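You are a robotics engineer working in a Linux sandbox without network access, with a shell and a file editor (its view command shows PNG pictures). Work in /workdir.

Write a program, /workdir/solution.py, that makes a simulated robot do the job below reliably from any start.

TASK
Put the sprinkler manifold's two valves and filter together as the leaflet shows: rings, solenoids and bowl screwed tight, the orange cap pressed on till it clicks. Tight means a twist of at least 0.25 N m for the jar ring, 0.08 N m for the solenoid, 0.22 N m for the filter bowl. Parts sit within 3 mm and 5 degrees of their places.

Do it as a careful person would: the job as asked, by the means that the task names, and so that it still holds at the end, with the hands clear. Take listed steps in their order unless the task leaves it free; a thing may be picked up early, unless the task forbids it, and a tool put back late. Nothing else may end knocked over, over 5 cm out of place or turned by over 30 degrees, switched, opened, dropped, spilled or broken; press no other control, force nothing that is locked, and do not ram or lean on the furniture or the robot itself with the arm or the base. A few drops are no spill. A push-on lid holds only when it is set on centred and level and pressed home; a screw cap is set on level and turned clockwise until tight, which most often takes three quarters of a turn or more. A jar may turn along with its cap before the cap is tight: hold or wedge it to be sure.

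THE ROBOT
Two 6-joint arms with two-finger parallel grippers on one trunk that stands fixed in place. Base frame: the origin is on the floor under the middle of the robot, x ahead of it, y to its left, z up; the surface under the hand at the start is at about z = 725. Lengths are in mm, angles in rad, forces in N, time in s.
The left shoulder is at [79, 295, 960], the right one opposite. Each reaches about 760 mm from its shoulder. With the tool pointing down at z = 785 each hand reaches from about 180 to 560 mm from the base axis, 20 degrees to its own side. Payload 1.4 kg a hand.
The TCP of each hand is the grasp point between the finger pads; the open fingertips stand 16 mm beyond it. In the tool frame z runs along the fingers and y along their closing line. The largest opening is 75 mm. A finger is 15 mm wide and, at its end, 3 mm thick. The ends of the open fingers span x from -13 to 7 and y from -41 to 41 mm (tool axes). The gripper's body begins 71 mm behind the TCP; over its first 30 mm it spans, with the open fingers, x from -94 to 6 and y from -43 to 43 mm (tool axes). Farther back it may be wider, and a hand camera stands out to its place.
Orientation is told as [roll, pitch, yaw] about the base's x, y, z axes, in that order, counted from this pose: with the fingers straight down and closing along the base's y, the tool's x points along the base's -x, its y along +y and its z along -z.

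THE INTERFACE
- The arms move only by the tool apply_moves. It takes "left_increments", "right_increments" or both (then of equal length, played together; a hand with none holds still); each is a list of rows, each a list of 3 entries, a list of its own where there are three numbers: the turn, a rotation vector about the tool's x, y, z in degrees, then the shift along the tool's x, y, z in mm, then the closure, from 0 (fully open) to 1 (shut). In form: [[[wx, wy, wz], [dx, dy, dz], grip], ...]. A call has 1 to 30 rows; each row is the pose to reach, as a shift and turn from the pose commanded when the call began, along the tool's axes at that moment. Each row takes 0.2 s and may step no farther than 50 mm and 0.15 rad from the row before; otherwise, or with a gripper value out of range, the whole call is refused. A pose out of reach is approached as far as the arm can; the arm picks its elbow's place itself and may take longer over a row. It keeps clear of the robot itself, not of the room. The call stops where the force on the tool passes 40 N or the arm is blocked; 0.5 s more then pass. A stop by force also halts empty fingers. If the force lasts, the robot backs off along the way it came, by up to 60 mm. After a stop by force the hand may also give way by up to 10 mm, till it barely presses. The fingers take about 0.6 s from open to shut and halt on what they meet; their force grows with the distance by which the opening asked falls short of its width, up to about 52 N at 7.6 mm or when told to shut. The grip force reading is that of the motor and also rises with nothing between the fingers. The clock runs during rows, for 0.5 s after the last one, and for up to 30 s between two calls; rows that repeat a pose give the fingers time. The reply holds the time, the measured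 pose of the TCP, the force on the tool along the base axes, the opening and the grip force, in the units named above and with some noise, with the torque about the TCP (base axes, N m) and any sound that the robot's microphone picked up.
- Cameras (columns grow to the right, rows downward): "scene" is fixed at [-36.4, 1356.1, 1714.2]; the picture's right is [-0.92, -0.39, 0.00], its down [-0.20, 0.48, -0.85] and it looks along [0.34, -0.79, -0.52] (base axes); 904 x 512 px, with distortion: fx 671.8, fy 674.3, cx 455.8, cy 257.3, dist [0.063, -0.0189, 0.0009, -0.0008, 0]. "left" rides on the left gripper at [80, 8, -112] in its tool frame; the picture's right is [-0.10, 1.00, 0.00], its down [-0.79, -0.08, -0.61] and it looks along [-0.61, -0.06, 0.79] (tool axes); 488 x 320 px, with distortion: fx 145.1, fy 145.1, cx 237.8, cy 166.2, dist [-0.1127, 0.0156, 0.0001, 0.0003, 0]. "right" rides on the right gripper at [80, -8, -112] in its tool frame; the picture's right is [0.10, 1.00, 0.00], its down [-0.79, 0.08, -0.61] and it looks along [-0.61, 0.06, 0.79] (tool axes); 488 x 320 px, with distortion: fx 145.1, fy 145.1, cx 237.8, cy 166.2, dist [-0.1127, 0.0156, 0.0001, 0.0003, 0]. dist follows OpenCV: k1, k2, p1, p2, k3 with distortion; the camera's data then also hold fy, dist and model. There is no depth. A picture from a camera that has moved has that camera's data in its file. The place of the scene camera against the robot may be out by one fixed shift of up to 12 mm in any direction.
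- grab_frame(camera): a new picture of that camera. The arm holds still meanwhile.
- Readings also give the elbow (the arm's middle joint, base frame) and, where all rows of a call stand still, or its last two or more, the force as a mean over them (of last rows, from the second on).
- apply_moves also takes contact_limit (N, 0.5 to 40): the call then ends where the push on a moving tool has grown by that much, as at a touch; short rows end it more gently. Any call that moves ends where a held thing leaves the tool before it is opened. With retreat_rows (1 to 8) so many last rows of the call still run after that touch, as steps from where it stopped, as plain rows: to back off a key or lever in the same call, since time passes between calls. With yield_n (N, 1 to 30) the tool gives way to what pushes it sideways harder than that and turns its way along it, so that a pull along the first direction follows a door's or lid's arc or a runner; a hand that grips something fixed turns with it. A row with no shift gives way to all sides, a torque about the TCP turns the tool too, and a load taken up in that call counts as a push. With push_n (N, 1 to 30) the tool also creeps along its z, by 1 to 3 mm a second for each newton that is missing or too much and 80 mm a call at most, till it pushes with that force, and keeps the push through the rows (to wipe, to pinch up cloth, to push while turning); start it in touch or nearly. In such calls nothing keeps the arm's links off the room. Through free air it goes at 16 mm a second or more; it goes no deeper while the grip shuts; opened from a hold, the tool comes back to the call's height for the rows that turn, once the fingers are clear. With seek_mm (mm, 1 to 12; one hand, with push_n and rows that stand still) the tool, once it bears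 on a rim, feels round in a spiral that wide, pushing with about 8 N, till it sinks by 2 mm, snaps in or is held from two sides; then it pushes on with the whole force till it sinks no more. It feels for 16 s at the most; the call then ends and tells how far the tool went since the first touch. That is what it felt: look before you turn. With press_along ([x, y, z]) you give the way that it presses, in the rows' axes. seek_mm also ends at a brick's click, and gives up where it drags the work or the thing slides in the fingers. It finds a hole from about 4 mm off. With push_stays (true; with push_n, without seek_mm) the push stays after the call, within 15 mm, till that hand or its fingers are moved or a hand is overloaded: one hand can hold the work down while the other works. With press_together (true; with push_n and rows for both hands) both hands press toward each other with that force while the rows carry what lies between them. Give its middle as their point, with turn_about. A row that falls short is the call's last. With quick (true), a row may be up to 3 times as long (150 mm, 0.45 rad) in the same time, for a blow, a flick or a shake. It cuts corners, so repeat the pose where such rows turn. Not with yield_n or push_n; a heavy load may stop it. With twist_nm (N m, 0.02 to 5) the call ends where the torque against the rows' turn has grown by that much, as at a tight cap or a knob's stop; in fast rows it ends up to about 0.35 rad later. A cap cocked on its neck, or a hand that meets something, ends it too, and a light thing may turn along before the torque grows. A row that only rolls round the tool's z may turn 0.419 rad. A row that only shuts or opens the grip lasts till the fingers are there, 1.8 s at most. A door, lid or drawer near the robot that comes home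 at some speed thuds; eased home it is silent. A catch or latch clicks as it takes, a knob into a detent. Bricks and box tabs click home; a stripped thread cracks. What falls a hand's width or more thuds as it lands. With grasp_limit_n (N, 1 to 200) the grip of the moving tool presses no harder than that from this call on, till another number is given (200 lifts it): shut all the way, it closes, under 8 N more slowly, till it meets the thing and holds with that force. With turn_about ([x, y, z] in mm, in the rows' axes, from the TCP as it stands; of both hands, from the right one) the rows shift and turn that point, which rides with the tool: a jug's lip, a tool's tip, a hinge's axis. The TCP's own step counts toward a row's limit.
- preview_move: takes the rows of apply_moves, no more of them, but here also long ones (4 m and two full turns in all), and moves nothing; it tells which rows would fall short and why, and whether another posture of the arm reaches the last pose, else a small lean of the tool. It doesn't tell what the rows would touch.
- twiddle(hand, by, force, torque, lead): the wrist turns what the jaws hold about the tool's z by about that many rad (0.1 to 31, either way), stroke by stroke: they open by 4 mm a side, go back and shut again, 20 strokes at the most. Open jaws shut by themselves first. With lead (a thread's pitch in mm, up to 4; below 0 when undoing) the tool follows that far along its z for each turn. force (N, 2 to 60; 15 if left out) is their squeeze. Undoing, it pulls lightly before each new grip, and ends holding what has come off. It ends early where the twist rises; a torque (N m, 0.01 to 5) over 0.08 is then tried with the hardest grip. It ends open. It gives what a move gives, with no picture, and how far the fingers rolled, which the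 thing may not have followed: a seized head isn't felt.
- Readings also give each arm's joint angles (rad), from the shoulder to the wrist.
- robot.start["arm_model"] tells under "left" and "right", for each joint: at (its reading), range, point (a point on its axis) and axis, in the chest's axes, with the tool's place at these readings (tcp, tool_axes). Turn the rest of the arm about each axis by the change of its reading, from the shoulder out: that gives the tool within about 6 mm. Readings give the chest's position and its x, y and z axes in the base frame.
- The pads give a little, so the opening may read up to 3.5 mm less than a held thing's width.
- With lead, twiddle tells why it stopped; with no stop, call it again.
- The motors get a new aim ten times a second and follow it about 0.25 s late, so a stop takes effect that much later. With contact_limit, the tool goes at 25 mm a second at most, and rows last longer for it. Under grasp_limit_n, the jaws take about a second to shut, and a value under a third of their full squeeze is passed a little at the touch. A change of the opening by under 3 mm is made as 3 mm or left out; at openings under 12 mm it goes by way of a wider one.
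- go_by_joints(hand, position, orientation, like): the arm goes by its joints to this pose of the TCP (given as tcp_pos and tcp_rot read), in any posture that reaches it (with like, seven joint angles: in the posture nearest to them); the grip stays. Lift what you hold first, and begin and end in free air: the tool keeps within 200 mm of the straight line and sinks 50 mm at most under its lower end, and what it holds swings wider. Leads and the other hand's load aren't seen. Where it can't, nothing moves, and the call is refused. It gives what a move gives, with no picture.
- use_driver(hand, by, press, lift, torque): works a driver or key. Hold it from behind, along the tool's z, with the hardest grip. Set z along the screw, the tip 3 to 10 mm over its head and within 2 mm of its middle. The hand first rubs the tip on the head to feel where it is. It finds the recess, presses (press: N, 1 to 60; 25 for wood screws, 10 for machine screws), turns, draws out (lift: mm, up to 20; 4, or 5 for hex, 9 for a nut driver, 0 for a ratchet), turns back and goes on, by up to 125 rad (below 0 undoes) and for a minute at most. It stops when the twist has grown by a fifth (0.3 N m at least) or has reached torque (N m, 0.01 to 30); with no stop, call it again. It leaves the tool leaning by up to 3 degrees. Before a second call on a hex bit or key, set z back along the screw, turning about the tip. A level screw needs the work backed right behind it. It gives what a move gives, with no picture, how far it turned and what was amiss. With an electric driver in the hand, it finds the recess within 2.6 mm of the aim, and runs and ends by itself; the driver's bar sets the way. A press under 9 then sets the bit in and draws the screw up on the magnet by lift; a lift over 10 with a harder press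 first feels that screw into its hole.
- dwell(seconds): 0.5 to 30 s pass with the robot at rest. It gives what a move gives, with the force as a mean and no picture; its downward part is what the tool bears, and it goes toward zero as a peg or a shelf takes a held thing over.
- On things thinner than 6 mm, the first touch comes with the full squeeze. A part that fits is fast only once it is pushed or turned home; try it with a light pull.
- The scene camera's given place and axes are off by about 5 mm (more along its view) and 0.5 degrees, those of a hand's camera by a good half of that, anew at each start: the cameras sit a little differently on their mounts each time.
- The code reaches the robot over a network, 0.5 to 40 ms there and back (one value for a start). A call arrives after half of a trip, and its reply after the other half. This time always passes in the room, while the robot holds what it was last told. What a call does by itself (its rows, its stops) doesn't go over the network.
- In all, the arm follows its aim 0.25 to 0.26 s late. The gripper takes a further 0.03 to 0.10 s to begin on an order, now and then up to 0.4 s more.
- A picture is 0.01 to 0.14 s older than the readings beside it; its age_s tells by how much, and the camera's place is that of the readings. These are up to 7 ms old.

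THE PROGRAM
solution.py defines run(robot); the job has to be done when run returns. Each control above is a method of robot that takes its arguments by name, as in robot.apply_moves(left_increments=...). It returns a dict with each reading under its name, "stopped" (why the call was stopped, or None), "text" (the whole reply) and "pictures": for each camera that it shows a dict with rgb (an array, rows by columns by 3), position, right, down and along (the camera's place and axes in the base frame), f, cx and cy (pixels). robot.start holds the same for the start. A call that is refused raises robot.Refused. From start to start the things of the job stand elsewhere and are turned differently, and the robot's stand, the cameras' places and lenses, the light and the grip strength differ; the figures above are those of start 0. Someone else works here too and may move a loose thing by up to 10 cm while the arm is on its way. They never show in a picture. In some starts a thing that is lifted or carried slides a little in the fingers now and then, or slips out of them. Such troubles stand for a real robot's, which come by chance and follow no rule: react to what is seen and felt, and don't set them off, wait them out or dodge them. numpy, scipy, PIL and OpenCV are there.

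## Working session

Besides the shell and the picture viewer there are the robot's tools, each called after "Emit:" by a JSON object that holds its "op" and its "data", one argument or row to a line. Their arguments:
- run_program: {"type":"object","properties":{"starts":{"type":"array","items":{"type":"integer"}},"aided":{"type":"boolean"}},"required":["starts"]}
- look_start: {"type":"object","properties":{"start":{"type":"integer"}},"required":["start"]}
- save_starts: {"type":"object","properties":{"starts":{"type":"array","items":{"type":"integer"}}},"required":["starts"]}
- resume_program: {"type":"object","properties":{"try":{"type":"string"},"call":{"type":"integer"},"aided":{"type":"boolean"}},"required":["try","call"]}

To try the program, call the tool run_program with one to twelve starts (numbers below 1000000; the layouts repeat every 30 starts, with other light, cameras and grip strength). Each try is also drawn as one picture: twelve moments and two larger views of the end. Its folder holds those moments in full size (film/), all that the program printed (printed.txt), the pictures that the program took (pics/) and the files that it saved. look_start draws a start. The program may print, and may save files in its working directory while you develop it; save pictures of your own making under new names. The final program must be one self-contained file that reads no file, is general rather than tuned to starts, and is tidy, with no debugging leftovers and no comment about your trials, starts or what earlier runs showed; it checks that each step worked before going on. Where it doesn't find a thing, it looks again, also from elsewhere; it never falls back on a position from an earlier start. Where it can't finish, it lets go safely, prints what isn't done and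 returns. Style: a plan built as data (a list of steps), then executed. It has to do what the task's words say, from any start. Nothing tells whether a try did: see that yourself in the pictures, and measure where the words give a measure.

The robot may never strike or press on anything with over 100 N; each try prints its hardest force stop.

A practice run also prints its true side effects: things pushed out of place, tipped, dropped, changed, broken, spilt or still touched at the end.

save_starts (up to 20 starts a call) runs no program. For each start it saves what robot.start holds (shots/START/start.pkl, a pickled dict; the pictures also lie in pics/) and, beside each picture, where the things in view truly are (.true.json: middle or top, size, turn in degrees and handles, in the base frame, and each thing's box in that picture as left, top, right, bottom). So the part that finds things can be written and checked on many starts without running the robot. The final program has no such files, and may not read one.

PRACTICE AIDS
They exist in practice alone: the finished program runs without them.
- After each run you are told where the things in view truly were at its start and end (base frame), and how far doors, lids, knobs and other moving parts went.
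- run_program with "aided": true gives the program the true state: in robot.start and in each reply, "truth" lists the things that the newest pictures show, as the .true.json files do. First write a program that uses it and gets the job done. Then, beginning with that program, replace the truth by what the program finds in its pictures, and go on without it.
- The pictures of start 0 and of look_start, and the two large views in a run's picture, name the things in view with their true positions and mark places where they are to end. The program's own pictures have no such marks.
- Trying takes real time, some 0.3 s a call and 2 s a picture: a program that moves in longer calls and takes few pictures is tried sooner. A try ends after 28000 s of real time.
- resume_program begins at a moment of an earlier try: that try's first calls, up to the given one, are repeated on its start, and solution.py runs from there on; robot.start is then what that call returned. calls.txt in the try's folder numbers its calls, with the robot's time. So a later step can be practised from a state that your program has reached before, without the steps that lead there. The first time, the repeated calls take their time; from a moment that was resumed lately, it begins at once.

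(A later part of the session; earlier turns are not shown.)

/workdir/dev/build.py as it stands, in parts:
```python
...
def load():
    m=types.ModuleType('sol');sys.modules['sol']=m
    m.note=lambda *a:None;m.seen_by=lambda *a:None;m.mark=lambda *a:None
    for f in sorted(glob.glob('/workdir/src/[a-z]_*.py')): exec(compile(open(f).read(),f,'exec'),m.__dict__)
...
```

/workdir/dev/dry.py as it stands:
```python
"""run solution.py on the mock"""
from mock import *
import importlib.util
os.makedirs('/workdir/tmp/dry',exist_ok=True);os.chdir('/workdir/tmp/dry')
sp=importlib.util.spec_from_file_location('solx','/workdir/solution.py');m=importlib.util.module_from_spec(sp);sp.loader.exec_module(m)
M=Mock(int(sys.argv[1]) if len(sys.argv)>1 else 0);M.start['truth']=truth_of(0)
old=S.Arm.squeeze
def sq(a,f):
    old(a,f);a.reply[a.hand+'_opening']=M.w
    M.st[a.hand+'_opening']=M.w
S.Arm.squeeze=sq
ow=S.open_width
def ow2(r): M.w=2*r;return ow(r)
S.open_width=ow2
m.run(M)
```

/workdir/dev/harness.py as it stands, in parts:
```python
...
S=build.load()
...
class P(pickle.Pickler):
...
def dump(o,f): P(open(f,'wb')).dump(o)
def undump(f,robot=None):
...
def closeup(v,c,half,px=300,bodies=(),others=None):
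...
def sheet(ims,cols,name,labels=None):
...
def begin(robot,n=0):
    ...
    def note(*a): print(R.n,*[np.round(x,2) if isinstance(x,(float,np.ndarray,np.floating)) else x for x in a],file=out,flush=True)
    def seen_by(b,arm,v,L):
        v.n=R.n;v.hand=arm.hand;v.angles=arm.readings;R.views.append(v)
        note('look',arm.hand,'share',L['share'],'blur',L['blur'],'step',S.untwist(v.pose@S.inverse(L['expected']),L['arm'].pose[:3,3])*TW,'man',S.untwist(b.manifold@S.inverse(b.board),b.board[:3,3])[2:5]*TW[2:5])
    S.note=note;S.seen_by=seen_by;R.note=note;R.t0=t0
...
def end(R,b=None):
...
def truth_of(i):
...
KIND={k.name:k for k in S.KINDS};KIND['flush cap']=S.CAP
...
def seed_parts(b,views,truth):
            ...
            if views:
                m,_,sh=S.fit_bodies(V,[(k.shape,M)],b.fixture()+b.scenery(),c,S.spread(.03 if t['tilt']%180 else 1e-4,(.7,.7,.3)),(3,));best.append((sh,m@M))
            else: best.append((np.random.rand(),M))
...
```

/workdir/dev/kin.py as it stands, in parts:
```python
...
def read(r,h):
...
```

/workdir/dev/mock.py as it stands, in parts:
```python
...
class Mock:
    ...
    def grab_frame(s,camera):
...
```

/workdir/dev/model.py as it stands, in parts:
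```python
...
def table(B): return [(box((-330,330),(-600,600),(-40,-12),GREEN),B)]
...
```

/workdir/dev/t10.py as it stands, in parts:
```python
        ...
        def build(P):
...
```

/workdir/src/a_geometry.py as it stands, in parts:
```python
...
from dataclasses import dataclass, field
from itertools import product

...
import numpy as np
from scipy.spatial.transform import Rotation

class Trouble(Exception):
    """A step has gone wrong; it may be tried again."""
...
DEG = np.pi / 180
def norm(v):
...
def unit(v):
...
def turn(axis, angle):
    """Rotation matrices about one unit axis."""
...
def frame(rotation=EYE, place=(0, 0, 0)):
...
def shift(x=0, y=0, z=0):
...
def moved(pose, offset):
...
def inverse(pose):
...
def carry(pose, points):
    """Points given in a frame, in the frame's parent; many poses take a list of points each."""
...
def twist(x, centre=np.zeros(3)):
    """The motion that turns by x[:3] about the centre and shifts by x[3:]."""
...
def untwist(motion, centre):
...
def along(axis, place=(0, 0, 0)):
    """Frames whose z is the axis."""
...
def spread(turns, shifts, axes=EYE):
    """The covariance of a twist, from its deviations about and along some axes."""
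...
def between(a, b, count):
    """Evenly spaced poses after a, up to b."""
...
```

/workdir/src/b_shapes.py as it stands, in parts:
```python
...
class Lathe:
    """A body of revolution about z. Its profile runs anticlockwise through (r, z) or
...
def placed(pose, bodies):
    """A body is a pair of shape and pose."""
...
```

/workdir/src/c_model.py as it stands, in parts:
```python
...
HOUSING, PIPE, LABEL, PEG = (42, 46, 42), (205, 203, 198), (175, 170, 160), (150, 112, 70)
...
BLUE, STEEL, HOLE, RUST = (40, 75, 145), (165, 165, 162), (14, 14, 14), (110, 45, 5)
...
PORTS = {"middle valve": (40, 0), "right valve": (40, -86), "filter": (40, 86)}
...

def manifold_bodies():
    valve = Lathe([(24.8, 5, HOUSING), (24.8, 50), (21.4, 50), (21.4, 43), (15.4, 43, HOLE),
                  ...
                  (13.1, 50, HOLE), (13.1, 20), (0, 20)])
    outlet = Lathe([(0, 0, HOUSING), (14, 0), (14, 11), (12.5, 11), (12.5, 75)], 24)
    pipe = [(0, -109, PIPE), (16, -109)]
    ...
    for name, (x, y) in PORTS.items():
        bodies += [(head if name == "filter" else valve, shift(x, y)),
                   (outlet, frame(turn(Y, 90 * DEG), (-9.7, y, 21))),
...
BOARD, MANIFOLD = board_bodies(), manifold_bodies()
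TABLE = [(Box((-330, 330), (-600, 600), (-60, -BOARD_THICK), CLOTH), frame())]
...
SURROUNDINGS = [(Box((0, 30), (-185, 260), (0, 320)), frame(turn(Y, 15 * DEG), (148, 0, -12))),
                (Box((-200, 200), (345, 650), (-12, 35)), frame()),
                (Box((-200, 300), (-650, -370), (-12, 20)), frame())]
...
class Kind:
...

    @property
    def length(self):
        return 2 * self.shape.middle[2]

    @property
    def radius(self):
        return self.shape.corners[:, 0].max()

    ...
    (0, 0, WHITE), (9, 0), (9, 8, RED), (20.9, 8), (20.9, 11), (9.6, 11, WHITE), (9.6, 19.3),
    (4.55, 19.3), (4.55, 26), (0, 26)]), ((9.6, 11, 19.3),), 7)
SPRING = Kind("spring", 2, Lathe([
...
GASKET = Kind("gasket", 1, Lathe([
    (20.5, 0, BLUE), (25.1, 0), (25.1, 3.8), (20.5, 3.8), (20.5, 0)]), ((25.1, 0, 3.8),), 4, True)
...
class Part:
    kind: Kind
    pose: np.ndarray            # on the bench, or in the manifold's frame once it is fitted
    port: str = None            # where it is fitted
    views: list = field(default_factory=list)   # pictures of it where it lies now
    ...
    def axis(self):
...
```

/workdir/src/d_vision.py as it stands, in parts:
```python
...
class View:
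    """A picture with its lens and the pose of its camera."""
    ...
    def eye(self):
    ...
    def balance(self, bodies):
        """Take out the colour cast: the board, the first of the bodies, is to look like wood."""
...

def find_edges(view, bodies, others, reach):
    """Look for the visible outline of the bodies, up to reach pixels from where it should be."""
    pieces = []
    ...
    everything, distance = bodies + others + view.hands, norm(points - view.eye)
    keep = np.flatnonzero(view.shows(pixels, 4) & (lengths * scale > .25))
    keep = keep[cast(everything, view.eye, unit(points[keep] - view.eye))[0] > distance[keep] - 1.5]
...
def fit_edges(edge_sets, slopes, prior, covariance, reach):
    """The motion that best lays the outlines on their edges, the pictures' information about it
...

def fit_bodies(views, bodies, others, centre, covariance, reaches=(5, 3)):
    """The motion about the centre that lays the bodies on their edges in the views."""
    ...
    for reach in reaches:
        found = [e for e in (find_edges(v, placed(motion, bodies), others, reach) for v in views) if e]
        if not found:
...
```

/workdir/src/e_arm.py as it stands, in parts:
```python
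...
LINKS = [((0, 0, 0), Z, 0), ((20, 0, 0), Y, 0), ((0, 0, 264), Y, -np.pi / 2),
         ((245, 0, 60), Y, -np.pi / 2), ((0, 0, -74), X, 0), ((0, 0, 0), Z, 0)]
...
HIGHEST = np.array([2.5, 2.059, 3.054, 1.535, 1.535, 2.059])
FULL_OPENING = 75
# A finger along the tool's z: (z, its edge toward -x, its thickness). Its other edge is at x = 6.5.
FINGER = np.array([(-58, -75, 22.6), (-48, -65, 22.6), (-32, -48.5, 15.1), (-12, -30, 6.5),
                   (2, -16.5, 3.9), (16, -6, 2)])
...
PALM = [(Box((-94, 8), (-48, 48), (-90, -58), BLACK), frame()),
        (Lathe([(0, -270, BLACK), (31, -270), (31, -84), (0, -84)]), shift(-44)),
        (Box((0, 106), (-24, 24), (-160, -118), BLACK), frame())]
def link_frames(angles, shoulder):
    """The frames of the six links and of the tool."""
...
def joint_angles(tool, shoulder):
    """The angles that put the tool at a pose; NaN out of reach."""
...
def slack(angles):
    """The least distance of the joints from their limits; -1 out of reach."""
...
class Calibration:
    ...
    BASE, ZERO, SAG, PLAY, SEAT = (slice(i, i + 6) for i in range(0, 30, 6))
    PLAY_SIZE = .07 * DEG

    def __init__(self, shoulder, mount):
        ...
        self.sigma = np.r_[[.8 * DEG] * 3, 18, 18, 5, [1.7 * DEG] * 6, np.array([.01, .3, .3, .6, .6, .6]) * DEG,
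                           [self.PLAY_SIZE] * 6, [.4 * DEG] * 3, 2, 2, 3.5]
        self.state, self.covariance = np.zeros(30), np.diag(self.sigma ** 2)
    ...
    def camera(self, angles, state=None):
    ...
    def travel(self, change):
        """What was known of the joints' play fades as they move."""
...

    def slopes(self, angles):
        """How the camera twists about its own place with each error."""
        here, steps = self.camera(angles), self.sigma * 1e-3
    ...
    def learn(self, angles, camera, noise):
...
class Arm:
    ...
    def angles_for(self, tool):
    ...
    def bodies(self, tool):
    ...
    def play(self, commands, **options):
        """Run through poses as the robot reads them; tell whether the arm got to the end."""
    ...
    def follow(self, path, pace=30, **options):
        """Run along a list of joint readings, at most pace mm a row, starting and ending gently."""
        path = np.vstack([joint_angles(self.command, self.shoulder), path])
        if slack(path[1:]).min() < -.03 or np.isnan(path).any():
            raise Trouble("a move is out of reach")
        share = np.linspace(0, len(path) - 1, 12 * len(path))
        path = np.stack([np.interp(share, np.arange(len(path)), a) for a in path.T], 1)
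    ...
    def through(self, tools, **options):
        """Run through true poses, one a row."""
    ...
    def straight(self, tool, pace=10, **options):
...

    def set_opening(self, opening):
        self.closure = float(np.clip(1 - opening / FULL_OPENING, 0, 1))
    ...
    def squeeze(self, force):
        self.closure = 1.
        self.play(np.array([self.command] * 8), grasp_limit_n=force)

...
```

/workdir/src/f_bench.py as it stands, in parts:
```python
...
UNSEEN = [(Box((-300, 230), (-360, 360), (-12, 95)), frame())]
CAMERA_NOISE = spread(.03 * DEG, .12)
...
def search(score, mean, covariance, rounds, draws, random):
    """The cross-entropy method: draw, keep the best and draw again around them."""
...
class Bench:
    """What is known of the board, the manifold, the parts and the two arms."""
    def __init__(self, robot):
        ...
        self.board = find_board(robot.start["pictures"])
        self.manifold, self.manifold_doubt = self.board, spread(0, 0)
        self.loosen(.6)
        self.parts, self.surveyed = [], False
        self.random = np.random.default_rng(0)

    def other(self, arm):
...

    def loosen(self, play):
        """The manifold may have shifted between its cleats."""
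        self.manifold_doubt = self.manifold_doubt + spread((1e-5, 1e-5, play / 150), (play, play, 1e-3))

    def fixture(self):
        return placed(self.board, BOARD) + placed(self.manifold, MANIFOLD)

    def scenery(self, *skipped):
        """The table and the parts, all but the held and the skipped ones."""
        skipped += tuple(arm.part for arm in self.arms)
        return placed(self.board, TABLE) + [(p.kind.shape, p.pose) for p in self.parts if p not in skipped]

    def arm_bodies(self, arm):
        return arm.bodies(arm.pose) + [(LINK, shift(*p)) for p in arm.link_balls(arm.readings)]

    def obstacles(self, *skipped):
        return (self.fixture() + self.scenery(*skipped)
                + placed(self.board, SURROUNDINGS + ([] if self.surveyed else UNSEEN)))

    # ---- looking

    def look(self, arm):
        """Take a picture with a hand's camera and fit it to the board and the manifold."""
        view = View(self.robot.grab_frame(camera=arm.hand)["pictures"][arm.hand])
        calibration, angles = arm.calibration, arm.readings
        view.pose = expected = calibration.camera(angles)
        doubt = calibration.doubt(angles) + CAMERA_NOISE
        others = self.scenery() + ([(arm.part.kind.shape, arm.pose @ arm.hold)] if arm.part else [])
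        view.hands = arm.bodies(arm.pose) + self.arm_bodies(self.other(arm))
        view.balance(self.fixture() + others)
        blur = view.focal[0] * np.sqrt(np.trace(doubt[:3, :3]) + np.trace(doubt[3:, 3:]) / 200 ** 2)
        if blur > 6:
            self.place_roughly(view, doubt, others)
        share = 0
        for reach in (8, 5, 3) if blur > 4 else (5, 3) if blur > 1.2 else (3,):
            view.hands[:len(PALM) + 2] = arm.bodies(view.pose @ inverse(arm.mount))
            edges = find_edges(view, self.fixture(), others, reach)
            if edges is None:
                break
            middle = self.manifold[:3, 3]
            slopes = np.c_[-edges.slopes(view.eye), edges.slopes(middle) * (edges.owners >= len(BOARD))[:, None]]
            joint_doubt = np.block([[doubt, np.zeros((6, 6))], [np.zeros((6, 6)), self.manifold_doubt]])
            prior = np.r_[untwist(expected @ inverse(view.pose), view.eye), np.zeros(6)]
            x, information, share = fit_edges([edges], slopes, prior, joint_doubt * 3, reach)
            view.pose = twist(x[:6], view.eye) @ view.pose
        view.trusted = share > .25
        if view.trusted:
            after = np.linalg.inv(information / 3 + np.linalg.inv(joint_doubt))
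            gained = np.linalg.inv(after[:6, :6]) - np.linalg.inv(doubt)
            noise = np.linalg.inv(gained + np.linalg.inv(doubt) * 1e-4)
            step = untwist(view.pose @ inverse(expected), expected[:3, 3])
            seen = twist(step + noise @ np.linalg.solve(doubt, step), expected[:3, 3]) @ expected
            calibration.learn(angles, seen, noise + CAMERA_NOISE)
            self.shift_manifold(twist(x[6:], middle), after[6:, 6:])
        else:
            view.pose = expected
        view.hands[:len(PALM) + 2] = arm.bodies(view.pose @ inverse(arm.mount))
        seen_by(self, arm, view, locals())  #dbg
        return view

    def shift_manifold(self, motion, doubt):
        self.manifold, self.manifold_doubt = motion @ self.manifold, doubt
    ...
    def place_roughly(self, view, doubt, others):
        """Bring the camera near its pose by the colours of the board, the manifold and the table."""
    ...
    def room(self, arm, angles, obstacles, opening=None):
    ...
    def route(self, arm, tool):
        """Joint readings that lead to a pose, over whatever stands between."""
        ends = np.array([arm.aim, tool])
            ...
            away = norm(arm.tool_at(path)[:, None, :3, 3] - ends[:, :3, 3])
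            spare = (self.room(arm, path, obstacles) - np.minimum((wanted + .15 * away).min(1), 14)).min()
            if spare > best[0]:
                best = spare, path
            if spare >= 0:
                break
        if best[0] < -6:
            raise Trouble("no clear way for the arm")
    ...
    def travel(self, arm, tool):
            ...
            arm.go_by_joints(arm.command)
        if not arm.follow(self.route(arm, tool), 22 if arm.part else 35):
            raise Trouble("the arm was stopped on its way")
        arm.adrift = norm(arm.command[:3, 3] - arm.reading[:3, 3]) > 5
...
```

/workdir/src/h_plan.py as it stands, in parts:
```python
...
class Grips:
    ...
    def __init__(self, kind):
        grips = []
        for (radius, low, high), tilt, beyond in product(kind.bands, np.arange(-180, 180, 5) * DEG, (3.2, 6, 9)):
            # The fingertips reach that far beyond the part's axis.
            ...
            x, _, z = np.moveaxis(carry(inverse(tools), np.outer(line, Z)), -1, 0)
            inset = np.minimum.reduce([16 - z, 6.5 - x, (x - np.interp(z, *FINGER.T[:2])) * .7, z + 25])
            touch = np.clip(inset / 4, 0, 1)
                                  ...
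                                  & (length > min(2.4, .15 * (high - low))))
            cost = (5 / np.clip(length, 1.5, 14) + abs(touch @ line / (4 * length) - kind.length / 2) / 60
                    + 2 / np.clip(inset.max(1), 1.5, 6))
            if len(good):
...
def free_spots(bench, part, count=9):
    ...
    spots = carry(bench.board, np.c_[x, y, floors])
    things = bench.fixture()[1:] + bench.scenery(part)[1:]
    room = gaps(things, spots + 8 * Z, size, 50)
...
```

```bash
cd /workdir
python - <<'EOF'
import re
def sub(f,a,b,n=1):
    s=open(f).read();assert a in s,(f,a);open(f,'w').write(s.replace(a,b,n))
# vision: fit near a point only
f='src/d_vision.py'
sub(f,'def find_edges(view, bodies, others, reach):\n    """Look for the visible outline of the bodies, up to reach pixels from where it should be."""','def find_edges(view, bodies, others, reach, above=-np.inf):\n    """Look for the visible outline of the bodies, up to reach pixels from where it should be."""')
sub(f,'(lengths * scale > .25))','(lengths * scale > .25) & (points[:, 2] > above))')
sub(f,'covariance, reaches=(5, 3)):','covariance, reaches=(5, 3), **options):')
sub(f,'found = [e for e in (find_edges(v, placed(motion, bodies), others, reach) for v in views) if e]','found = [find_edges(view, placed(motion, bodies), others, reach, **options) for view in views]\n        found = [edges for edges in found if edges]')
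f='src/e_arm.py'
sub(f,'    PLAY_SIZE = .07 * DEG\n','')
sub(f,'[self.PLAY_SIZE] * 6,','np.array([.07, .08, .1, .2, .2, .15]) * DEG,')
sub(f,'FULL_OPENING = 75\n','STIFFNESS = np.array([500, 350, 500, 25, 12, 30])      # N m/rad\nFULL_OPENING = 75\n')
sub(f,'''    def slopes(self, angles):
        """How the camera twists''','''    def loosen(self, play):
        """The board may have slid on the table."""
        self.covariance[self.BASE, self.BASE] += spread((0, 0, play / 600), (play, play, 0))

    def slopes(self, angles):
        """How the camera twists''')
sub(f,'''        """Run along a list of joint readings, at most pace mm a row, starting and ending gently."""
        path = np.vstack([joint_angles(self.command, self.shoulder), path])
''','''        """Run along a list of joint readings, at most pace mm a row, starting and ending gently."""
        pace = np.repeat(np.broadcast_to(pace, len(path)), 12)
        path = np.vstack([joint_angles(self.command, self.shoulder), path])
''')
sub(f,'share = np.linspace(0, len(path) - 1, 12 * len(path))','share = np.linspace(0, len(path) - 1, len(pace) + 1)')
sub(f,'''    def set_opening(self, opening):''','''    def give(self, angles, point, force):
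        """How far the soft joints give when the hand pushes on a point with a force."""
        frames = link_frames(angles, self.shoulder)
        torques = [f[:3, :3] @ link[1] @ np.cross(point - f[:3, 3], force) for f, link in zip(frames, LINKS)]
        return np.array(torques) / 1000 / STIFFNESS

    def set_opening(self, opening):''')
sub(f,'self.play(np.array([self.command] * 8), grasp_limit_n=force)','self.play(np.array([self.command] * 2), grasp_limit_n=force)')
f='src/f_bench.py'
sub(f,'''        self.manifold, self.manifold_doubt = self.board, spread(0, 0)
        self.loosen(.6)
        self.parts, self.surveyed = [], False
''','''        self.manifold, self.manifold_doubt = self.board, spread(0, 0)
        self.parts, self.surveyed = [], False
        self.loosen(.6)
''')
s=open(f).read();a=s.index('    def loosen(self');b=s.index('    def arm_bodies')
s=s[:a]+'''    def loosen(self, play):
        """The manifold may have shifted between its cleats, and the board on the table."""
        self.manifold_doubt = self.manifold_doubt + spread((1e-5, 1e-5, play / 150), (play, play, 1e-3))
        for arm in self.arms:
            arm.calibration.loosen(play)

    def fixture(self, *skipped):
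        """The board, the manifold and the parts that are fitted to it."""
        return (placed(self.board, BOARD) + placed(self.manifold, MANIFOLD)
                + [p.body for p in self.parts if p.port and p not in skipped])

    def scenery(self, *skipped):
        """The table and the loose parts."""
        skipped += tuple(arm.part for arm in self.arms)
        return placed(self.board, TABLE) + [p.body for p in self.parts if not p.port and p not in skipped]

    def all_but(self, *skipped):
        return self.fixture(*skipped) + self.scenery(*skipped)

'''+s[b:]
s=s.replace('''        return (self.fixture() + self.scenery(*skipped)
                + placed(self.board, SURROUNDINGS + ([] if self.surveyed else UNSEEN)))''','''        return self.all_but(*skipped) + placed(self.board, SURROUNDINGS + ([] if self.surveyed else UNSEEN))''')
a=s.index('    def look(self');b=s.index('    def shift_manifold')
s=s[:a]+'''    def look(self, arm):
        """Take a picture with a hand's camera, and find the camera's pose by the fixture."""
        view = View(self.robot.grab_frame(camera=arm.hand)["pictures"][arm.hand])
        expected = view.pose = arm.calibration.camera(arm.readings)
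        doubt = arm.calibration.doubt(arm.readings) + CAMERA_NOISE
        others = self.scenery() + ([(arm.part.kind.shape, arm.pose @ arm.hold)] if arm.part else [])
        view.hands = arm.bodies(arm.pose) + self.arm_bodies(self.other(arm))
        view.balance(self.fixture() + others)
        fits = [self.fit_camera(arm, view, expected, doubt, others)]
        if fits[0][0] < .33:
            fits.append(self.fit_camera(arm, view, expected, doubt + spread(1 * DEG, 4), others))
        share, pose, manifold_motion, before, after = max(fits, key=lambda fit: fit[0])
        view.trusted = share > .25
        view.pose = pose if view.trusted else expected
        if view.trusted:
            # What the picture alone says is what the fit has gained over the prediction.
            stiffness = np.linalg.inv(before[:6, :6])
            noise = np.linalg.inv(np.linalg.inv(after[:6, :6]) - .9999 * stiffness)
            step = untwist(pose @ inverse(expected), expected[:3, 3])
            seen = twist(step + noise @ stiffness @ step, expected[:3, 3]) @ expected
            arm.calibration.learn(arm.readings, seen, noise + CAMERA_NOISE)
            self.shift_manifold(manifold_motion, after[6:, 6:])
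        view.hands[:len(PALM) + 2] = arm.bodies(view.pose @ inverse(arm.mount))
        seen_by(self, arm, view, locals())  #dbg
        return view

    def fit_camera(self, arm, view, expected, doubt, others):
        """Fit the camera and the manifold together: the share of the outline that was found, the
        camera's pose, the manifold's motion, and the doubt about both before and after."""
        view.pose, middle = expected, self.manifold[:3, 3]
        before = np.block([[doubt, np.zeros((6, 6))], [np.zeros((6, 6)), self.manifold_doubt]])
        blur = view.focal[0] * np.sqrt(np.trace(doubt[:3, :3]) + np.trace(doubt[3:, 3:]) / 200 ** 2)
        if blur > 6:
            self.place_roughly(view, doubt, others)
        for reach in (8, 5, 3) if blur > 4 else (5, 3):
            view.hands[:len(PALM) + 2] = arm.bodies(view.pose @ inverse(arm.mount))
            edges = find_edges(view, self.fixture(), others, reach)
            if edges is None:
                return 0, expected, frame(), before, before
            slopes = np.c_[-edges.slopes(view.eye), edges.slopes(middle) * (edges.owners >= len(BOARD))[:, None]]
            prior = np.r_[untwist(expected @ inverse(view.pose), view.eye), np.zeros(6)]
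            x, information, share = fit_edges([edges], slopes, prior, before * 3, reach)
            view.pose = twist(x[:6], view.eye) @ view.pose
        return share, view.pose, twist(x[6:], middle), before, np.linalg.inv(information / 3 + np.linalg.inv(before))

'''+s[b:]
s=s.replace('''"""Joint readings that lead to a pose, over whatever stands between."""''','''"""Joint readings that lead to a pose, over whatever stands between, and the room at each."""''')
s=s.replace('''            spare = (self.room(arm, path, obstacles) - np.minimum((wanted + .15 * away).min(1), 14)).min()
            if spare > best[0]:
                best = spare, path
''','''            room = self.room(arm, path, obstacles)
            spare = (room - np.minimum((wanted + .15 * away).min(1), 14)).min()
            if spare > best[0] and room.min() > min(wanted.min(), 4):
                best = spare, (path, room)
''')
s=s.replace('if best[0] < -6:','if best[1] is None:')
s=s.replace('''        if not arm.follow(self.route(arm, tool), 22 if arm.part else 35):
''','''        path, room = self.route(arm, tool)
        if not arm.follow(path, np.clip(1.3 * minimum_filter1d(room, 5), 7, 28 if arm.part else 39)):
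''')
open(f,'w').write(s)
sub('src/a_geometry.py','from scipy.spatial','from scipy.ndimage import minimum_filter1d\nfrom scipy.spatial')
sub('src/c_model.py','''    @property
    def middle(self):
        return carry(self.pose''','''    @property
    def body(self):
        return self.kind.shape, self.pose

    @property
    def middle(self):
        return carry(self.pose''')
sub('src/c_model.py',"# on the bench, or in the manifold's frame once it is fitted","")
sub('src/c_model.py',"pose: np.ndarray            \n","pose: np.ndarray\n")
f='src/h_plan.py'
sub(f,'(3.2, 6, 9)):','(3.5, 7, 11, 16)):')
sub(f,'inset = np.minimum.reduce([16 - z, 6.5 - x, (x - np.interp(z, *FINGER.T[:2])) * .7, z + 25])','inset = np.minimum.reduce([16 - z, 6.5 - x, x + 9, (x - np.interp(z, *FINGER.T[:2])) * .7, z + 15])')
sub(f,'''            cost = (5 / np.clip(length, 1.5, 14) + abs(touch @ line / (4 * length) - kind.length / 2) / 60
                    + 2 / np.clip(inset.max(1), 1.5, 6))''','''            cost = (8 / np.clip(length, 1.5, 18) + abs(touch @ line / (4 * length) - kind.length / 2) / 60
                    + 4 / np.clip(inset.max(1), 1.5, 7))''')
sub(f,'things = bench.fixture()[1:] + bench.scenery(part)[1:]','things = bench.fixture(part)[1:] + bench.scenery(part)[1:]')
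sub('dev/harness.py',"v.n=R.n;v.hand=arm.hand;v.angles=arm.readings;R.views.append(v)","v.n=R.n;v.hand=arm.hand;R.views.append(dict(n=R.n,hand=arm.hand,angles=arm.readings,pose=v.pose,hands=list(v.hands),gain=v.image[::40,::40].mean((0,1)),trusted=v.trusted,manifold=b.manifold))")
sub('dev/harness.py',"'blur',L['blur'],","'fits',len(L['fits']),")
sub('dev/harness.py',"b.fixture()+b.scenery(),c,","b.all_but(),c,")
EOF
cat > src/i_skills.py <<'EOF'
# ---------------------------------------------------------------- taking and setting down

def refit(bench, part, views, doubt, reaches=(5, 3)):
    """Fit a part's pose to pictures; tell the share of its outline that was found."""
    motion, _, share = fit_bodies(views, [part.body], bench.all_but(part), part.middle, doubt, reaches)
    note("refit", part.kind.name, len(views), untwist(motion, part.middle) * ([57] * 3 + [1] * 3), share)  #dbg
    part.pose = motion @ part.pose
    mark(bench, part, views)  #dbg
    return share


def tool_for(target, hold, near):
    """The tool's pose that brings a held part to the target, rolled to be most like another."""
    m = target[:3, :3].T @ near[:3, :3] @ hold[:3, :3]
    return target @ frame(turn(Z, np.arctan2(m[1, 0] - m[0, 1], m[0, 0] + m[1, 1]))) @ inverse(hold)


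def home_in(arm, tool, point, away, across, height=1., bias=np.zeros(6), tries=4):
    """Come to a pose from one side, again and again, till what the joints' friction leaves of
    the way is made up for. The miss is judged at a point; the correction is returned."""
    for attempt in range(tries):
        aim = twist(bias, point) @ tool
        if attempt:
            arrived = arm.through([moved(aim, k * away + s * tool[:3, 1])
                                   for k, s in ((.7, 0), (1, 2), (1, 0), (.65, 0), (.3, 0), (0, 0), (0, 0))])
        else:
            arrived = arm.straight(aim, 7)
        if not arrived:
            raise Trouble("the hand was stopped")
        miss = untwist(tool @ inverse(arm.pose), point)
        note("miss", miss * ([57] * 3 + [1] * 3))  #dbg
        if norm(miss[3:5]) < across and abs(miss[5]) < height or attempt == tries - 1:
            return bias + np.r_[np.zeros(5), miss[5]] / 2
        bias = bias + np.clip(miss, -3, 3) * (.8 if attempt < 1 else .55)


def come_near(bench, arm, tool):
    """Travel to where the open fingers have a straight way to a pose and are still clear of all."""
    backs = moved(tool, np.array([30, 42, 55, 70])[:, None] * way_out(tool))
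    angles = arm.angles_for(backs)
    worth = np.where(slack(angles) > .02, np.minimum(bench.room(arm, angles, bench.obstacles()), 11), -np.inf)
    bench.travel(arm, backs[worth.argmax()])


def take(bench, part, leg):
    arm = leg.arm
    bench.park(bench.other(arm))
    grip = inverse(part.pose) @ leg.take
    arm.set_opening(open_width(leg.radius))
    come_near(bench, arm, leg.take)
    part.views.append(bench.look(arm))
    refit(bench, part, part.views, spread(.3 * DEG, (1, 1, .3)))
    tool = part.pose @ grip
    home_in(arm, tool, tool[:3, 3], 6 * way_out(tool), 1.4, 1.2, tries=3)
    arm.squeeze(part.kind.squeeze)
    note("shut", arm["opening"], 2 * leg.radius, arm["gripper_force"])  #dbg
    if not -5 < arm["opening"] - 2 * leg.radius < 2:
        raise Trouble(f"the fingers missed the {part.kind.name}")
    # The fingers bring the part's axis into their middle plane.
    hold = inverse(arm.pose) @ part.pose @ shift(*part.kind.shape.middle)
    hold = frame(turn(unit(np.cross(Y, hold[:3, 2])), np.arcsin(hold[1, 2])) @ hold[:3, :3], hold[:3, 3] * [1, 0, 1])
    arm.part, arm.hold, part.views, part.port = part, hold @ shift(*-part.kind.shape.middle), [], None
    if not arm.straight(moved(arm.aim, 22 * Z), 6):
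        raise Trouble(f"the {part.kind.name} slipped")


def check_hold(bench, arm, views):
    part = arm.part
    part.pose = arm.pose @ arm.hold
    share = refit(bench, part, views, spread(1.5 * DEG, .9))
    arm.hold = inverse(arm.pose) @ part.pose
    return share


def watch(bench, arm, point):
    """Bring the other hand's camera to where it sees a point from the side."""
    watcher = bench.other(arm)
    own = unit((point - (arm.pose @ arm.mount)[:3, 3]) * [1, 1, 0])
    choices = []
    for cost, tool in islice(bench.viewpoints(watcher, point, 160, 35 * DEG, -30 * DEG * watcher.side), 30):
        sight = unit((point - (tool @ watcher.mount)[:3, 3]) * [1, 1, 0])
        choices.append((cost + 3 * (sight @ own) ** 2, tool))
    if not choices:
        return []
    bench.travel(watcher, min(choices, key=lambda choice: choice[0])[1])
    return [watcher]


def let_go(arm):
    part, width = arm.part, arm["opening"]
    part.pose = arm.pose @ arm.hold
    arm.through([arm.pose])
    arm.set_opening(open_width(width / 2 + 1))
    arm.part = None
    arm.straight(moved(arm.aim, 30 * way_out(arm.aim)), 7)


def set_down(bench, leg):
    arm, part = leg.arm, leg.arm.part
    bench.travel(arm, moved(tool_for(leg.target, arm.hold, leg.put), 20 * Z))
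    check_hold(bench, arm, [bench.look(arm)])
    arm.straight(moved(tool_for(leg.target, arm.hold, leg.put), -3.5 * Z), 5)
    let_go(arm)
    part.pose = frame(leg.target[:3, :3], np.r_[part.pose[:2, 3], leg.target[2, 3]])
    part.views = [bench.look(arm)]
    refit(bench, part, part.views, spread(1 * DEG, (2, 2, .3)))


# ---------------------------------------------------------------- fitting

@dataclass(frozen=True)
class Step:
    """Heights are those of the part's foot above the board."""
    kind: Kind
    port: str
    narrows: tuple          # where it has to find its way into or over something
    rest: float             # where it comes to rest
    guides: tuple = ()      # the kinds of parts that it is aimed at, if not the port itself
    home: float = None      # where it is once it has been screwed or pressed on
    torque: float = None    # N m

    def pose(self, bench, height):
        return bench.manifold @ shift(*PORTS[self.port], height)


def sight(bench, step, arms):
    """Measure the held part against its guides in the same pictures, so the cameras' errors cancel."""
    views = [bench.look(arm) for arm in arms]
    parts = [p for p in bench.parts if p.port == step.port and p.kind in step.guides]
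    guides = [p.body for p in parts] or placed(bench.manifold, [MOUTHS[step.port]])
    top = max(carry(pose, 2 * shape.middle)[2] for shape, pose in guides)
    others = [body for body in bench.all_but(*parts) if parts or norm(body[1][:3, 3] - guides[0][1][:3, 3]) > 1]
    others.append((step.kind.shape, arms[0].pose @ arms[0].hold))
    centre = np.r_[step.pose(bench, 0)[:2, 3], top]
    for view in views:
        doubt = spread(1e-4, (.9, .9, .2), along(unit(centre - view.eye))[:3, :3])
        motion, _, share = fit_bodies([view], guides, others, centre, doubt, (3,), above=top - 40)
        note("guide", untwist(motion, centre)[3:], share)  #dbg
        view.pose, view.hands = inverse(motion) @ view.pose, placed(inverse(motion), view.hands)
    return check_hold(bench, arms[0], views)


def height_of(bench, arm):
    return (inverse(bench.manifold) @ arm.pose @ arm.hold)[2, 3]


def insert(bench, step, arms, near):
    """Lower the held part through each narrow. Where it comes down on a rim it is wiggled, then
    lifted, measured again and brought down a little to one side."""
    arm, bias = arms[0], np.zeros(6)

    def tool_at(height):
        return tool_for(step.pose(bench, height), arm.hold, near)

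    def sinks_to(height):
        aim = twist(bias, point) @ moved(tool_at(max(height, step.rest - 2)), aside)
        for wiggle in (0, 2.5):
            if wiggle:
                arm.through([moved(aim, wiggle * turn(Z, a) @ X) for a in np.arange(9) * 70 * DEG] + [aim])
            else:
                arm.straight(aim, 3)
            state(bench, arm, step, f"sink {height:.1f} wiggle {wiggle}")  #dbg
            if height_of(bench, arm) < max(height, step.rest) + 2.2:
                return True
        return False

    for narrow in step.narrows:
        point = step.pose(bench, narrow)[:3, 3]
        for attempt in range(9):
            aside = turn(Z, 2.4 * attempt) @ X * .9 * (attempt > 1)
            if attempt % 3 < 2 and narrow == step.narrows[0]:
                bias = home_in(arm, tool_at(narrow + 4), point, 5 * Z, 1.5, 2, bias, 1)
                sight(bench, step, arms)
            bias = home_in(arm, moved(tool_at(narrow + 2.5), aside), point, 5 * Z, .45, 1.2, bias)
            state(bench, arm, step, "entry")  #dbg
            if sinks_to(narrow - 6):
                break
        else:
            raise Trouble(f"the {step.kind.name} does not go in")
    if step.narrows[-1] - 6 > step.rest - 1:
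        sinks_to(step.rest - 2)
    return twist(bias, point) @ tool_at(step.rest)


def press(bench, arm, step, aim):
    """Push the held part straight down, harder and harder, till it clicks."""
    point, bias = step.pose(bench, step.rest)[:3, 3], np.zeros(6)
    start = arm.pose
    for force in (5, 10, 15, 20, 26, 32):
        angles = arm.angles_for(twist(bias, point) @ aim)
        arm.follow([angles + arm.give(angles, point, -force * Z)], 3)
        state(bench, arm, step, f"press {force}")  #dbg
        if "click" in arm.reply["text"]:
            break
        bias = bias + untwist(start @ inverse(arm.pose), point) * [.5, .5, .5, .7, .7, 0]
    arm.follow([arm.angles_for(aim)], 6)


def best_stroke(bench, part):
    """The arm, the tool's first pose, the angle and the radius for the strokes that screw a part on."""
    stance, choices = Stance(bench, part.kind, part.pose, bench.obstacles(part)), []
    for stance.sweep in (13, 11, 9, 7, 5, 3):
        stance.least = stance.with_sweep(stance.costs).min(-1)
        while np.isfinite(stance.least).any():
            costs = stance.least + stance.grips.costs + 25 / stance.sweep
            a, g = np.unravel_index(costs.argmin(), costs.shape)
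            if stance.checked[a, g]:
                choices.append((costs[a, g], bench.arms[a], stance.tool(a, g), stance.sweep * 10 * DEG,
                                stance.grips.radii[g]))
                break
            stance.check(a, g)
    if not choices:
        raise Trouble(f"no way to turn the {part.kind.name}")
    return min(choices, key=lambda choice: choice[0])[1:]


def arc(tool, centre, start, end):
    """Poses of the tool on its way clockwise round an upright axis."""
    angles = np.linspace(start, end, int(abs(end - start) / .14) + 2)[1:]
    return twist(np.outer(-angles, np.eye(6)[2]), centre) @ tool


def twist_felt(arm, centre):
    lever = (arm.pose[:3, 3] - centre) / 1000
    return arm["moment"][2] + np.cross(lever, arm["wrist_force"])[2]
EOF
python - <<'EOF'
def sub(f,a,b,n=1):
    s=open(f).read();assert a in s,(f,a);open(f,'w').write(s.replace(a,b,n))
sub('/workdir/src/a_geometry.py','from itertools import product','from itertools import islice, product')
f='/workdir/src/c_model.py';s=open(f).read();a=s.index('def manifold_bodies');b=s.index('    outlet = ')
s=s[:a]+'''VALVE = Lathe([(24.8, 5, HOUSING), (24.8, 50), (21.4, 50), (21.4, 43), (15.4, 43, HOLE), (15.4, 30),
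               (8.8, 30), (8.8, 34.8, (130, 130, 128)), (4.6, 34.8, HOLE), (0, 34.8)])
FILTER_HEAD = Lathe([(20.1, 5, HOUSING), (20.1, 33), (24.4, 33), (24.4, 37), (20.1, 37), (20.1, 50),
                     (13.1, 50, HOLE), (13.1, 20), (0, 20)])
MOUTHS = {name: (FILTER_HEAD if name == "filter" else VALVE, shift(*place)) for name, place in PORTS.items()}


def manifold_bodies():
'''+s[b:]
s=s.replace('(head if name == "filter" else valve, shift(x, y)),','MOUTHS[name],')
s=s.replace('((9.6, 11, 19.3),), 7)','((9.6, 11, 19.3),), 4)')
open(f,'w').write(s)
sub('/workdir/src/i_skills.py','top = max(carry(pose, 2 * shape.middle)[2] for shape, pose in guides)','top = max(pose[2, 3] + shape.corners[:, 1].max() for shape, pose in guides)')
sub('/workdir/dev/build.py','m.mark=lambda *a:None','m.mark=lambda *a:None;m.state=lambda *a:None')
EOF
cat > dev/exp.py <<'EOF'
from harness import *
K=S
def steps(port):
    return {K.DIAPHRAGM:S.Step(K.DIAPHRAGM,port,(42,),35.3),K.SPRING:S.Step(K.SPRING,port,(61.3,),55,(K.DIAPHRAGM,)),K.BONNET:S.Step(K.BONNET,port,(50,),46.3),
     K.RING:S.Step(K.RING,port,(59.5,),48,(K.BONNET,),37,.25),K.PLUNGER:S.Step(K.PLUNGER,port,(83.3,),77.2,(K.BONNET,)),K.SOLENOID:S.Step(K.SOLENOID,port,(107.2,92.3),89,(K.BONNET,K.PLUNGER),83.8,.08),
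     K.GASKET:S.Step(K.GASKET,'filter',(50,),37),K.SCREEN:S.Step(K.SCREEN,'filter',(50,),38),K.BOWL:S.Step(K.BOWL,'filter',(50,),48.7,(),40,.22),K.CAP:S.Step(K.CAP,'filter',(131,),126,(K.BOWL,),119)}
def sounds(arm): return [l for l in arm.reply['text'].splitlines() if not l.startswith(('left','right','chest','time_s','taken'))]
def hooks(R):
    R.marks=[]
    def mark(b,part,views):
        for v in views[-2:] if len(views)==2 else views[-1:]:
            R.marks.append((f'{getattr(v,"n","")} {getattr(v,"hand","")[:1]}',cv2.imencode('.jpg',np.hstack([closeup(v,part.middle,max(30,part.kind.shape.radius*1.5),200,bb) for bb in ([],[part.body])]),[1,95])[1]))
    def state(b,arm,step,what):
        M=S.inverse(step.pose(b,0))@arm.pose@arm.hold
        R.note(what,np.r_[M[:3,3],np.degrees(M[:2,2])],'lag',arm.aim[:3,3]-arm.pose[:3,3],'Fz',arm['wrist_force'][2],*sounds(arm))
    S.mark=mark;S.state=state
def finish(R,b):
    for k in range(0,len(R.marks),20): sheet([cv2.imdecode(m[1],1) for m in R.marks[k:k+20]],4,f'marks{k//20}.jpg',[m[0] for m in R.marks[k:k+20]])
    end(R,b)
def save(R,b,name):
    b.n=R.n;dump(b,f'ck_{name}.pkl')
def restore(robot,f):
    R=begin(robot);b=undump(f,R);R.n=b.n;hooks(R);return R,b
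def tell(R,b,part):
    c=S.carry(S.inverse(b.W),part.middle);T=[t for t in R.truth or [] if KIND.get(t['name']) is part.kind and 'centre' in t]
    if T:
        t=min(T,key=lambda t:S.norm(t['centre']-c));R.note('TRUTH',t['name'],t['centre'],'tilt',t['tilt'],'yaw',t['yaw'],'est-true',c-t['centre'])
def start_no():
    import re
    m=re.search(r'start(\d+)',os.getcwd());return int(m.group(1)) if m else 0
def measure(R,b,part,step,arms,what):
    V=[b.look(a) for a in arms];S.refit(b,part,V,S.spread(1*S.DEG,(.8,.8,1.5)));tell(R,b,part)
    M=S.inverse(step.pose(b,0))@part.pose;R.note(what,part.kind.name,M[:3,3],np.degrees(M[:2,2]));part.pose=step.pose(b,M[2,3]);return M[2,3]
def do(R,b,step,force=None):
    kind=step.kind;part=max([p for p in b.parts if p.kind is kind and not p.port],key=lambda p:p.middle[1])
    for _ in range(4):
        leg=S.plan_leg(b,part,step.pose(b,step.rest),4 if step.torque else 0);arm=leg.arm
        S.take(b,part,leg)
        if leg.last: break
        S.set_down(b,leg);tell(R,b,part)
    top=max([50]+[S.carry(S.inverse(b.manifold)@p.pose,p.kind.length*S.Z)[2] for p in b.parts if p.port==step.port])
    b.travel(arm,S.tool_for(step.pose(b,top+10),arm.hold,leg.put))
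    arms=[arm]+S.watch(b,arm,step.pose(b,top)[:3,3])
    S.sight(b,step,arms);S.state(b,arm,step,'hover');tell(R,b,part)
    try: aim=S.insert(b,step,arms,leg.put)
    except S.Trouble as e:
        R.note(e);aim=arm.aim
    c=step.pose(b,0)[:3,3]
    if step.torque:
        for w in arms[1:]: b.park(w)
        arms=arms[:1];arm.through(S.arc(S.moved(aim,-3*S.Z),c,0,40*S.DEG));S.state(b,arm,step,'first')
    elif step.home: S.press(b,arm,step,aim)
    S.let_go(arm);b.loosen(.4);part.port=step.port
    z=measure(R,b,part,step,arms,'RESULT')
    for w in arms[1:]: b.park(w)
    if step.torque: screw(R,b,step,part,z,force)
    save(R,b,kind.name)
def screw(R,b,step,part,z,force):
    arm,tool,span,rad=S.best_stroke(b,part);grip=S.inverse(part.pose)@tool;R.note('stroke',arm.hand,span/S.DEG,np.degrees(np.arccos(-tool[2,2])),S.carry(grip,16*S.Z))
    b.park(b.other(arm));arm.set_opening(S.open_width(rad));S.come_near(b,arm,tool);arm.straight(tool,7);tight=0;pitch=3
    for k in range(22):
        c=step.pose(b,z)[:3,3];tool=step.pose(b,z)@grip
        if k: arm.through(np.concatenate([S.arc(tool,c,a,0),[tool]]))
        arm.squeeze(force*[1,1.5,2.2,3.5,3.5][tight]);w=arm['opening'];out=[]
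        cuts=np.linspace(0,span,5) if tight else [0,span]
        for a0,a in zip(cuts,cuts[1:]):
            ok=arm.through(S.arc(S.moved(tool,-2*S.Z),c,a0,a));out+=[S.twist_felt(arm,c),np.degrees(S.untwist(arm.aim@S.inverse(arm.pose),c)[2])]+sounds(arm)
            if not ok: break
        R.note('turn',k,'z',z,'grip',arm['gripper_force'],w,arm['opening'],*out,np.array(arm['wrist_force']))
        stalled=out[0]>.3 or tight
        arm.through([arm.pose]);arm.set_opening(S.open_width(rad));z-=pitch*span/2/np.pi*(not tight);part.pose=step.pose(b,z)
        if k%3==2 or stalled: b.loosen(.3);z=measure(R,b,part,step,[arm],'AT')
        tight+=bool(stalled)
        if tight>3: break
    arm.straight(S.moved(arm.aim,30*S.way_out(arm.aim)),7);measure(R,b,part,step,[arm],'RESULT')
EOF
cat > solution.py <<'EOF'
import sys
sys.path.insert(0,'/workdir/dev')
from exp import *
V6=[S.DIAPHRAGM,S.SPRING,S.BONNET,S.RING,S.PLUNGER,S.SOLENOID];F4=[S.GASKET,S.SCREEN,S.BOWL,S.CAP]
def run(robot):
    R=begin(robot);hooks(R);b=None;n=start_no()
    seq,g={0:(V6,0),2:(V6,0),5:(V6[:3]+V6[4:],0),6:(F4,2),9:(F4,4),12:(F4,8),13:(F4[:2],16),15:(F4[2:],4),17:(V6[:3]+V6[4:],0),18:(F4[:2],3),19:(F4[:2],6),22:(F4[1:],1)}[n]
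    S.GASKET.squeeze=g
    try:
        b=S.Bench(R);V=b.survey();seed_parts(b,V,truth_of(n));save(R,b,'survey');dump(V,'survey.pkl');del V
        for k in seq:
            try: do(R,b,steps('middle valve')[k],{S.RING:12,S.SOLENOID:8,S.BOWL:15}.get(k))
            except S.Trouble as e:
                R.note('TROUBLE',e)
                if k is not S.GASKET: break
                for a in b.arms: a.set_opening(75);a.part=None;a.straight(S.moved(a.aim,30*S.Z))
    except Exception: R.note(traceback.format_exc())
    finally: finish(R,b)
EOF
cd dev; python dry.py; grep -A12 -E "Traceback|TROUBLE" /workdir/tmp/dry/trace.txt | head -30;  tail -2 /workdir/tmp/dry/trace.txt | cut -c1-200; python - <<'EOF'
from harness import *
print([(i,[t['centre'][:2] for t in truth_of(i) if t['name']=='gasket'][0]) for i in (2,5,6,9,12,13,15,17,18,19,22)])
EOF
```

```text
409 RESULT solenoid [ 0.    0.   65.56] [-0.  0.]
409 wall 41 robot 17 cpu 40
[(2, [532.0, -312.0]), (5, [582.0, -162.0]), (6, [532.0, -162.0]), (9, [532.0, -162.0]), (12, [532.0, -212.0]), (13, [582.0, -262.0]), (15, [532.0, -262.0]), (17, [532.0, -312.0]), (18, [582.0, -262.0]), (19, [582.0, -362.0]), (22, [532.0, -162.0])]
```

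```bash
cd /workdir; ls; ls dev src; wc -l src/*.py dev/exp.py solution.py
```

```text
dev
pics
runs
shots
solution.py
src
start0
tmp
dev:
__pycache__
ba.py
build.py
dry.py
exp.py
harness.py
kin.py
leaf.py
mock.py
model.py
rig.py
t1.py
t10.py
t11.py
t12.py
t13.py
t14.py
t15.py
t16.py
t17.py
t18.py
t19.py
t2.py
t20.py
t21.py
t22.py
t3.py
t4.py
t5.py
t6.py
t7.py
t8.py
t9.py
tr.py
util.py
vis.py

src:
a_geometry.py
b_shapes.py
c_model.py
d_vision.py
e_arm.py
f_bench.py
h_plan.py
i_skills.py
  107 src/a_geometry.py
  145 src/b_shapes.py
  130 src/c_model.py
  155 src/d_vision.py
  292 src/e_arm.py
  267 src/f_bench.py
  208 src/h_plan.py
  225 src/i_skills.py
   75 dev/exp.py
   18 solution.py
 1622 total
```

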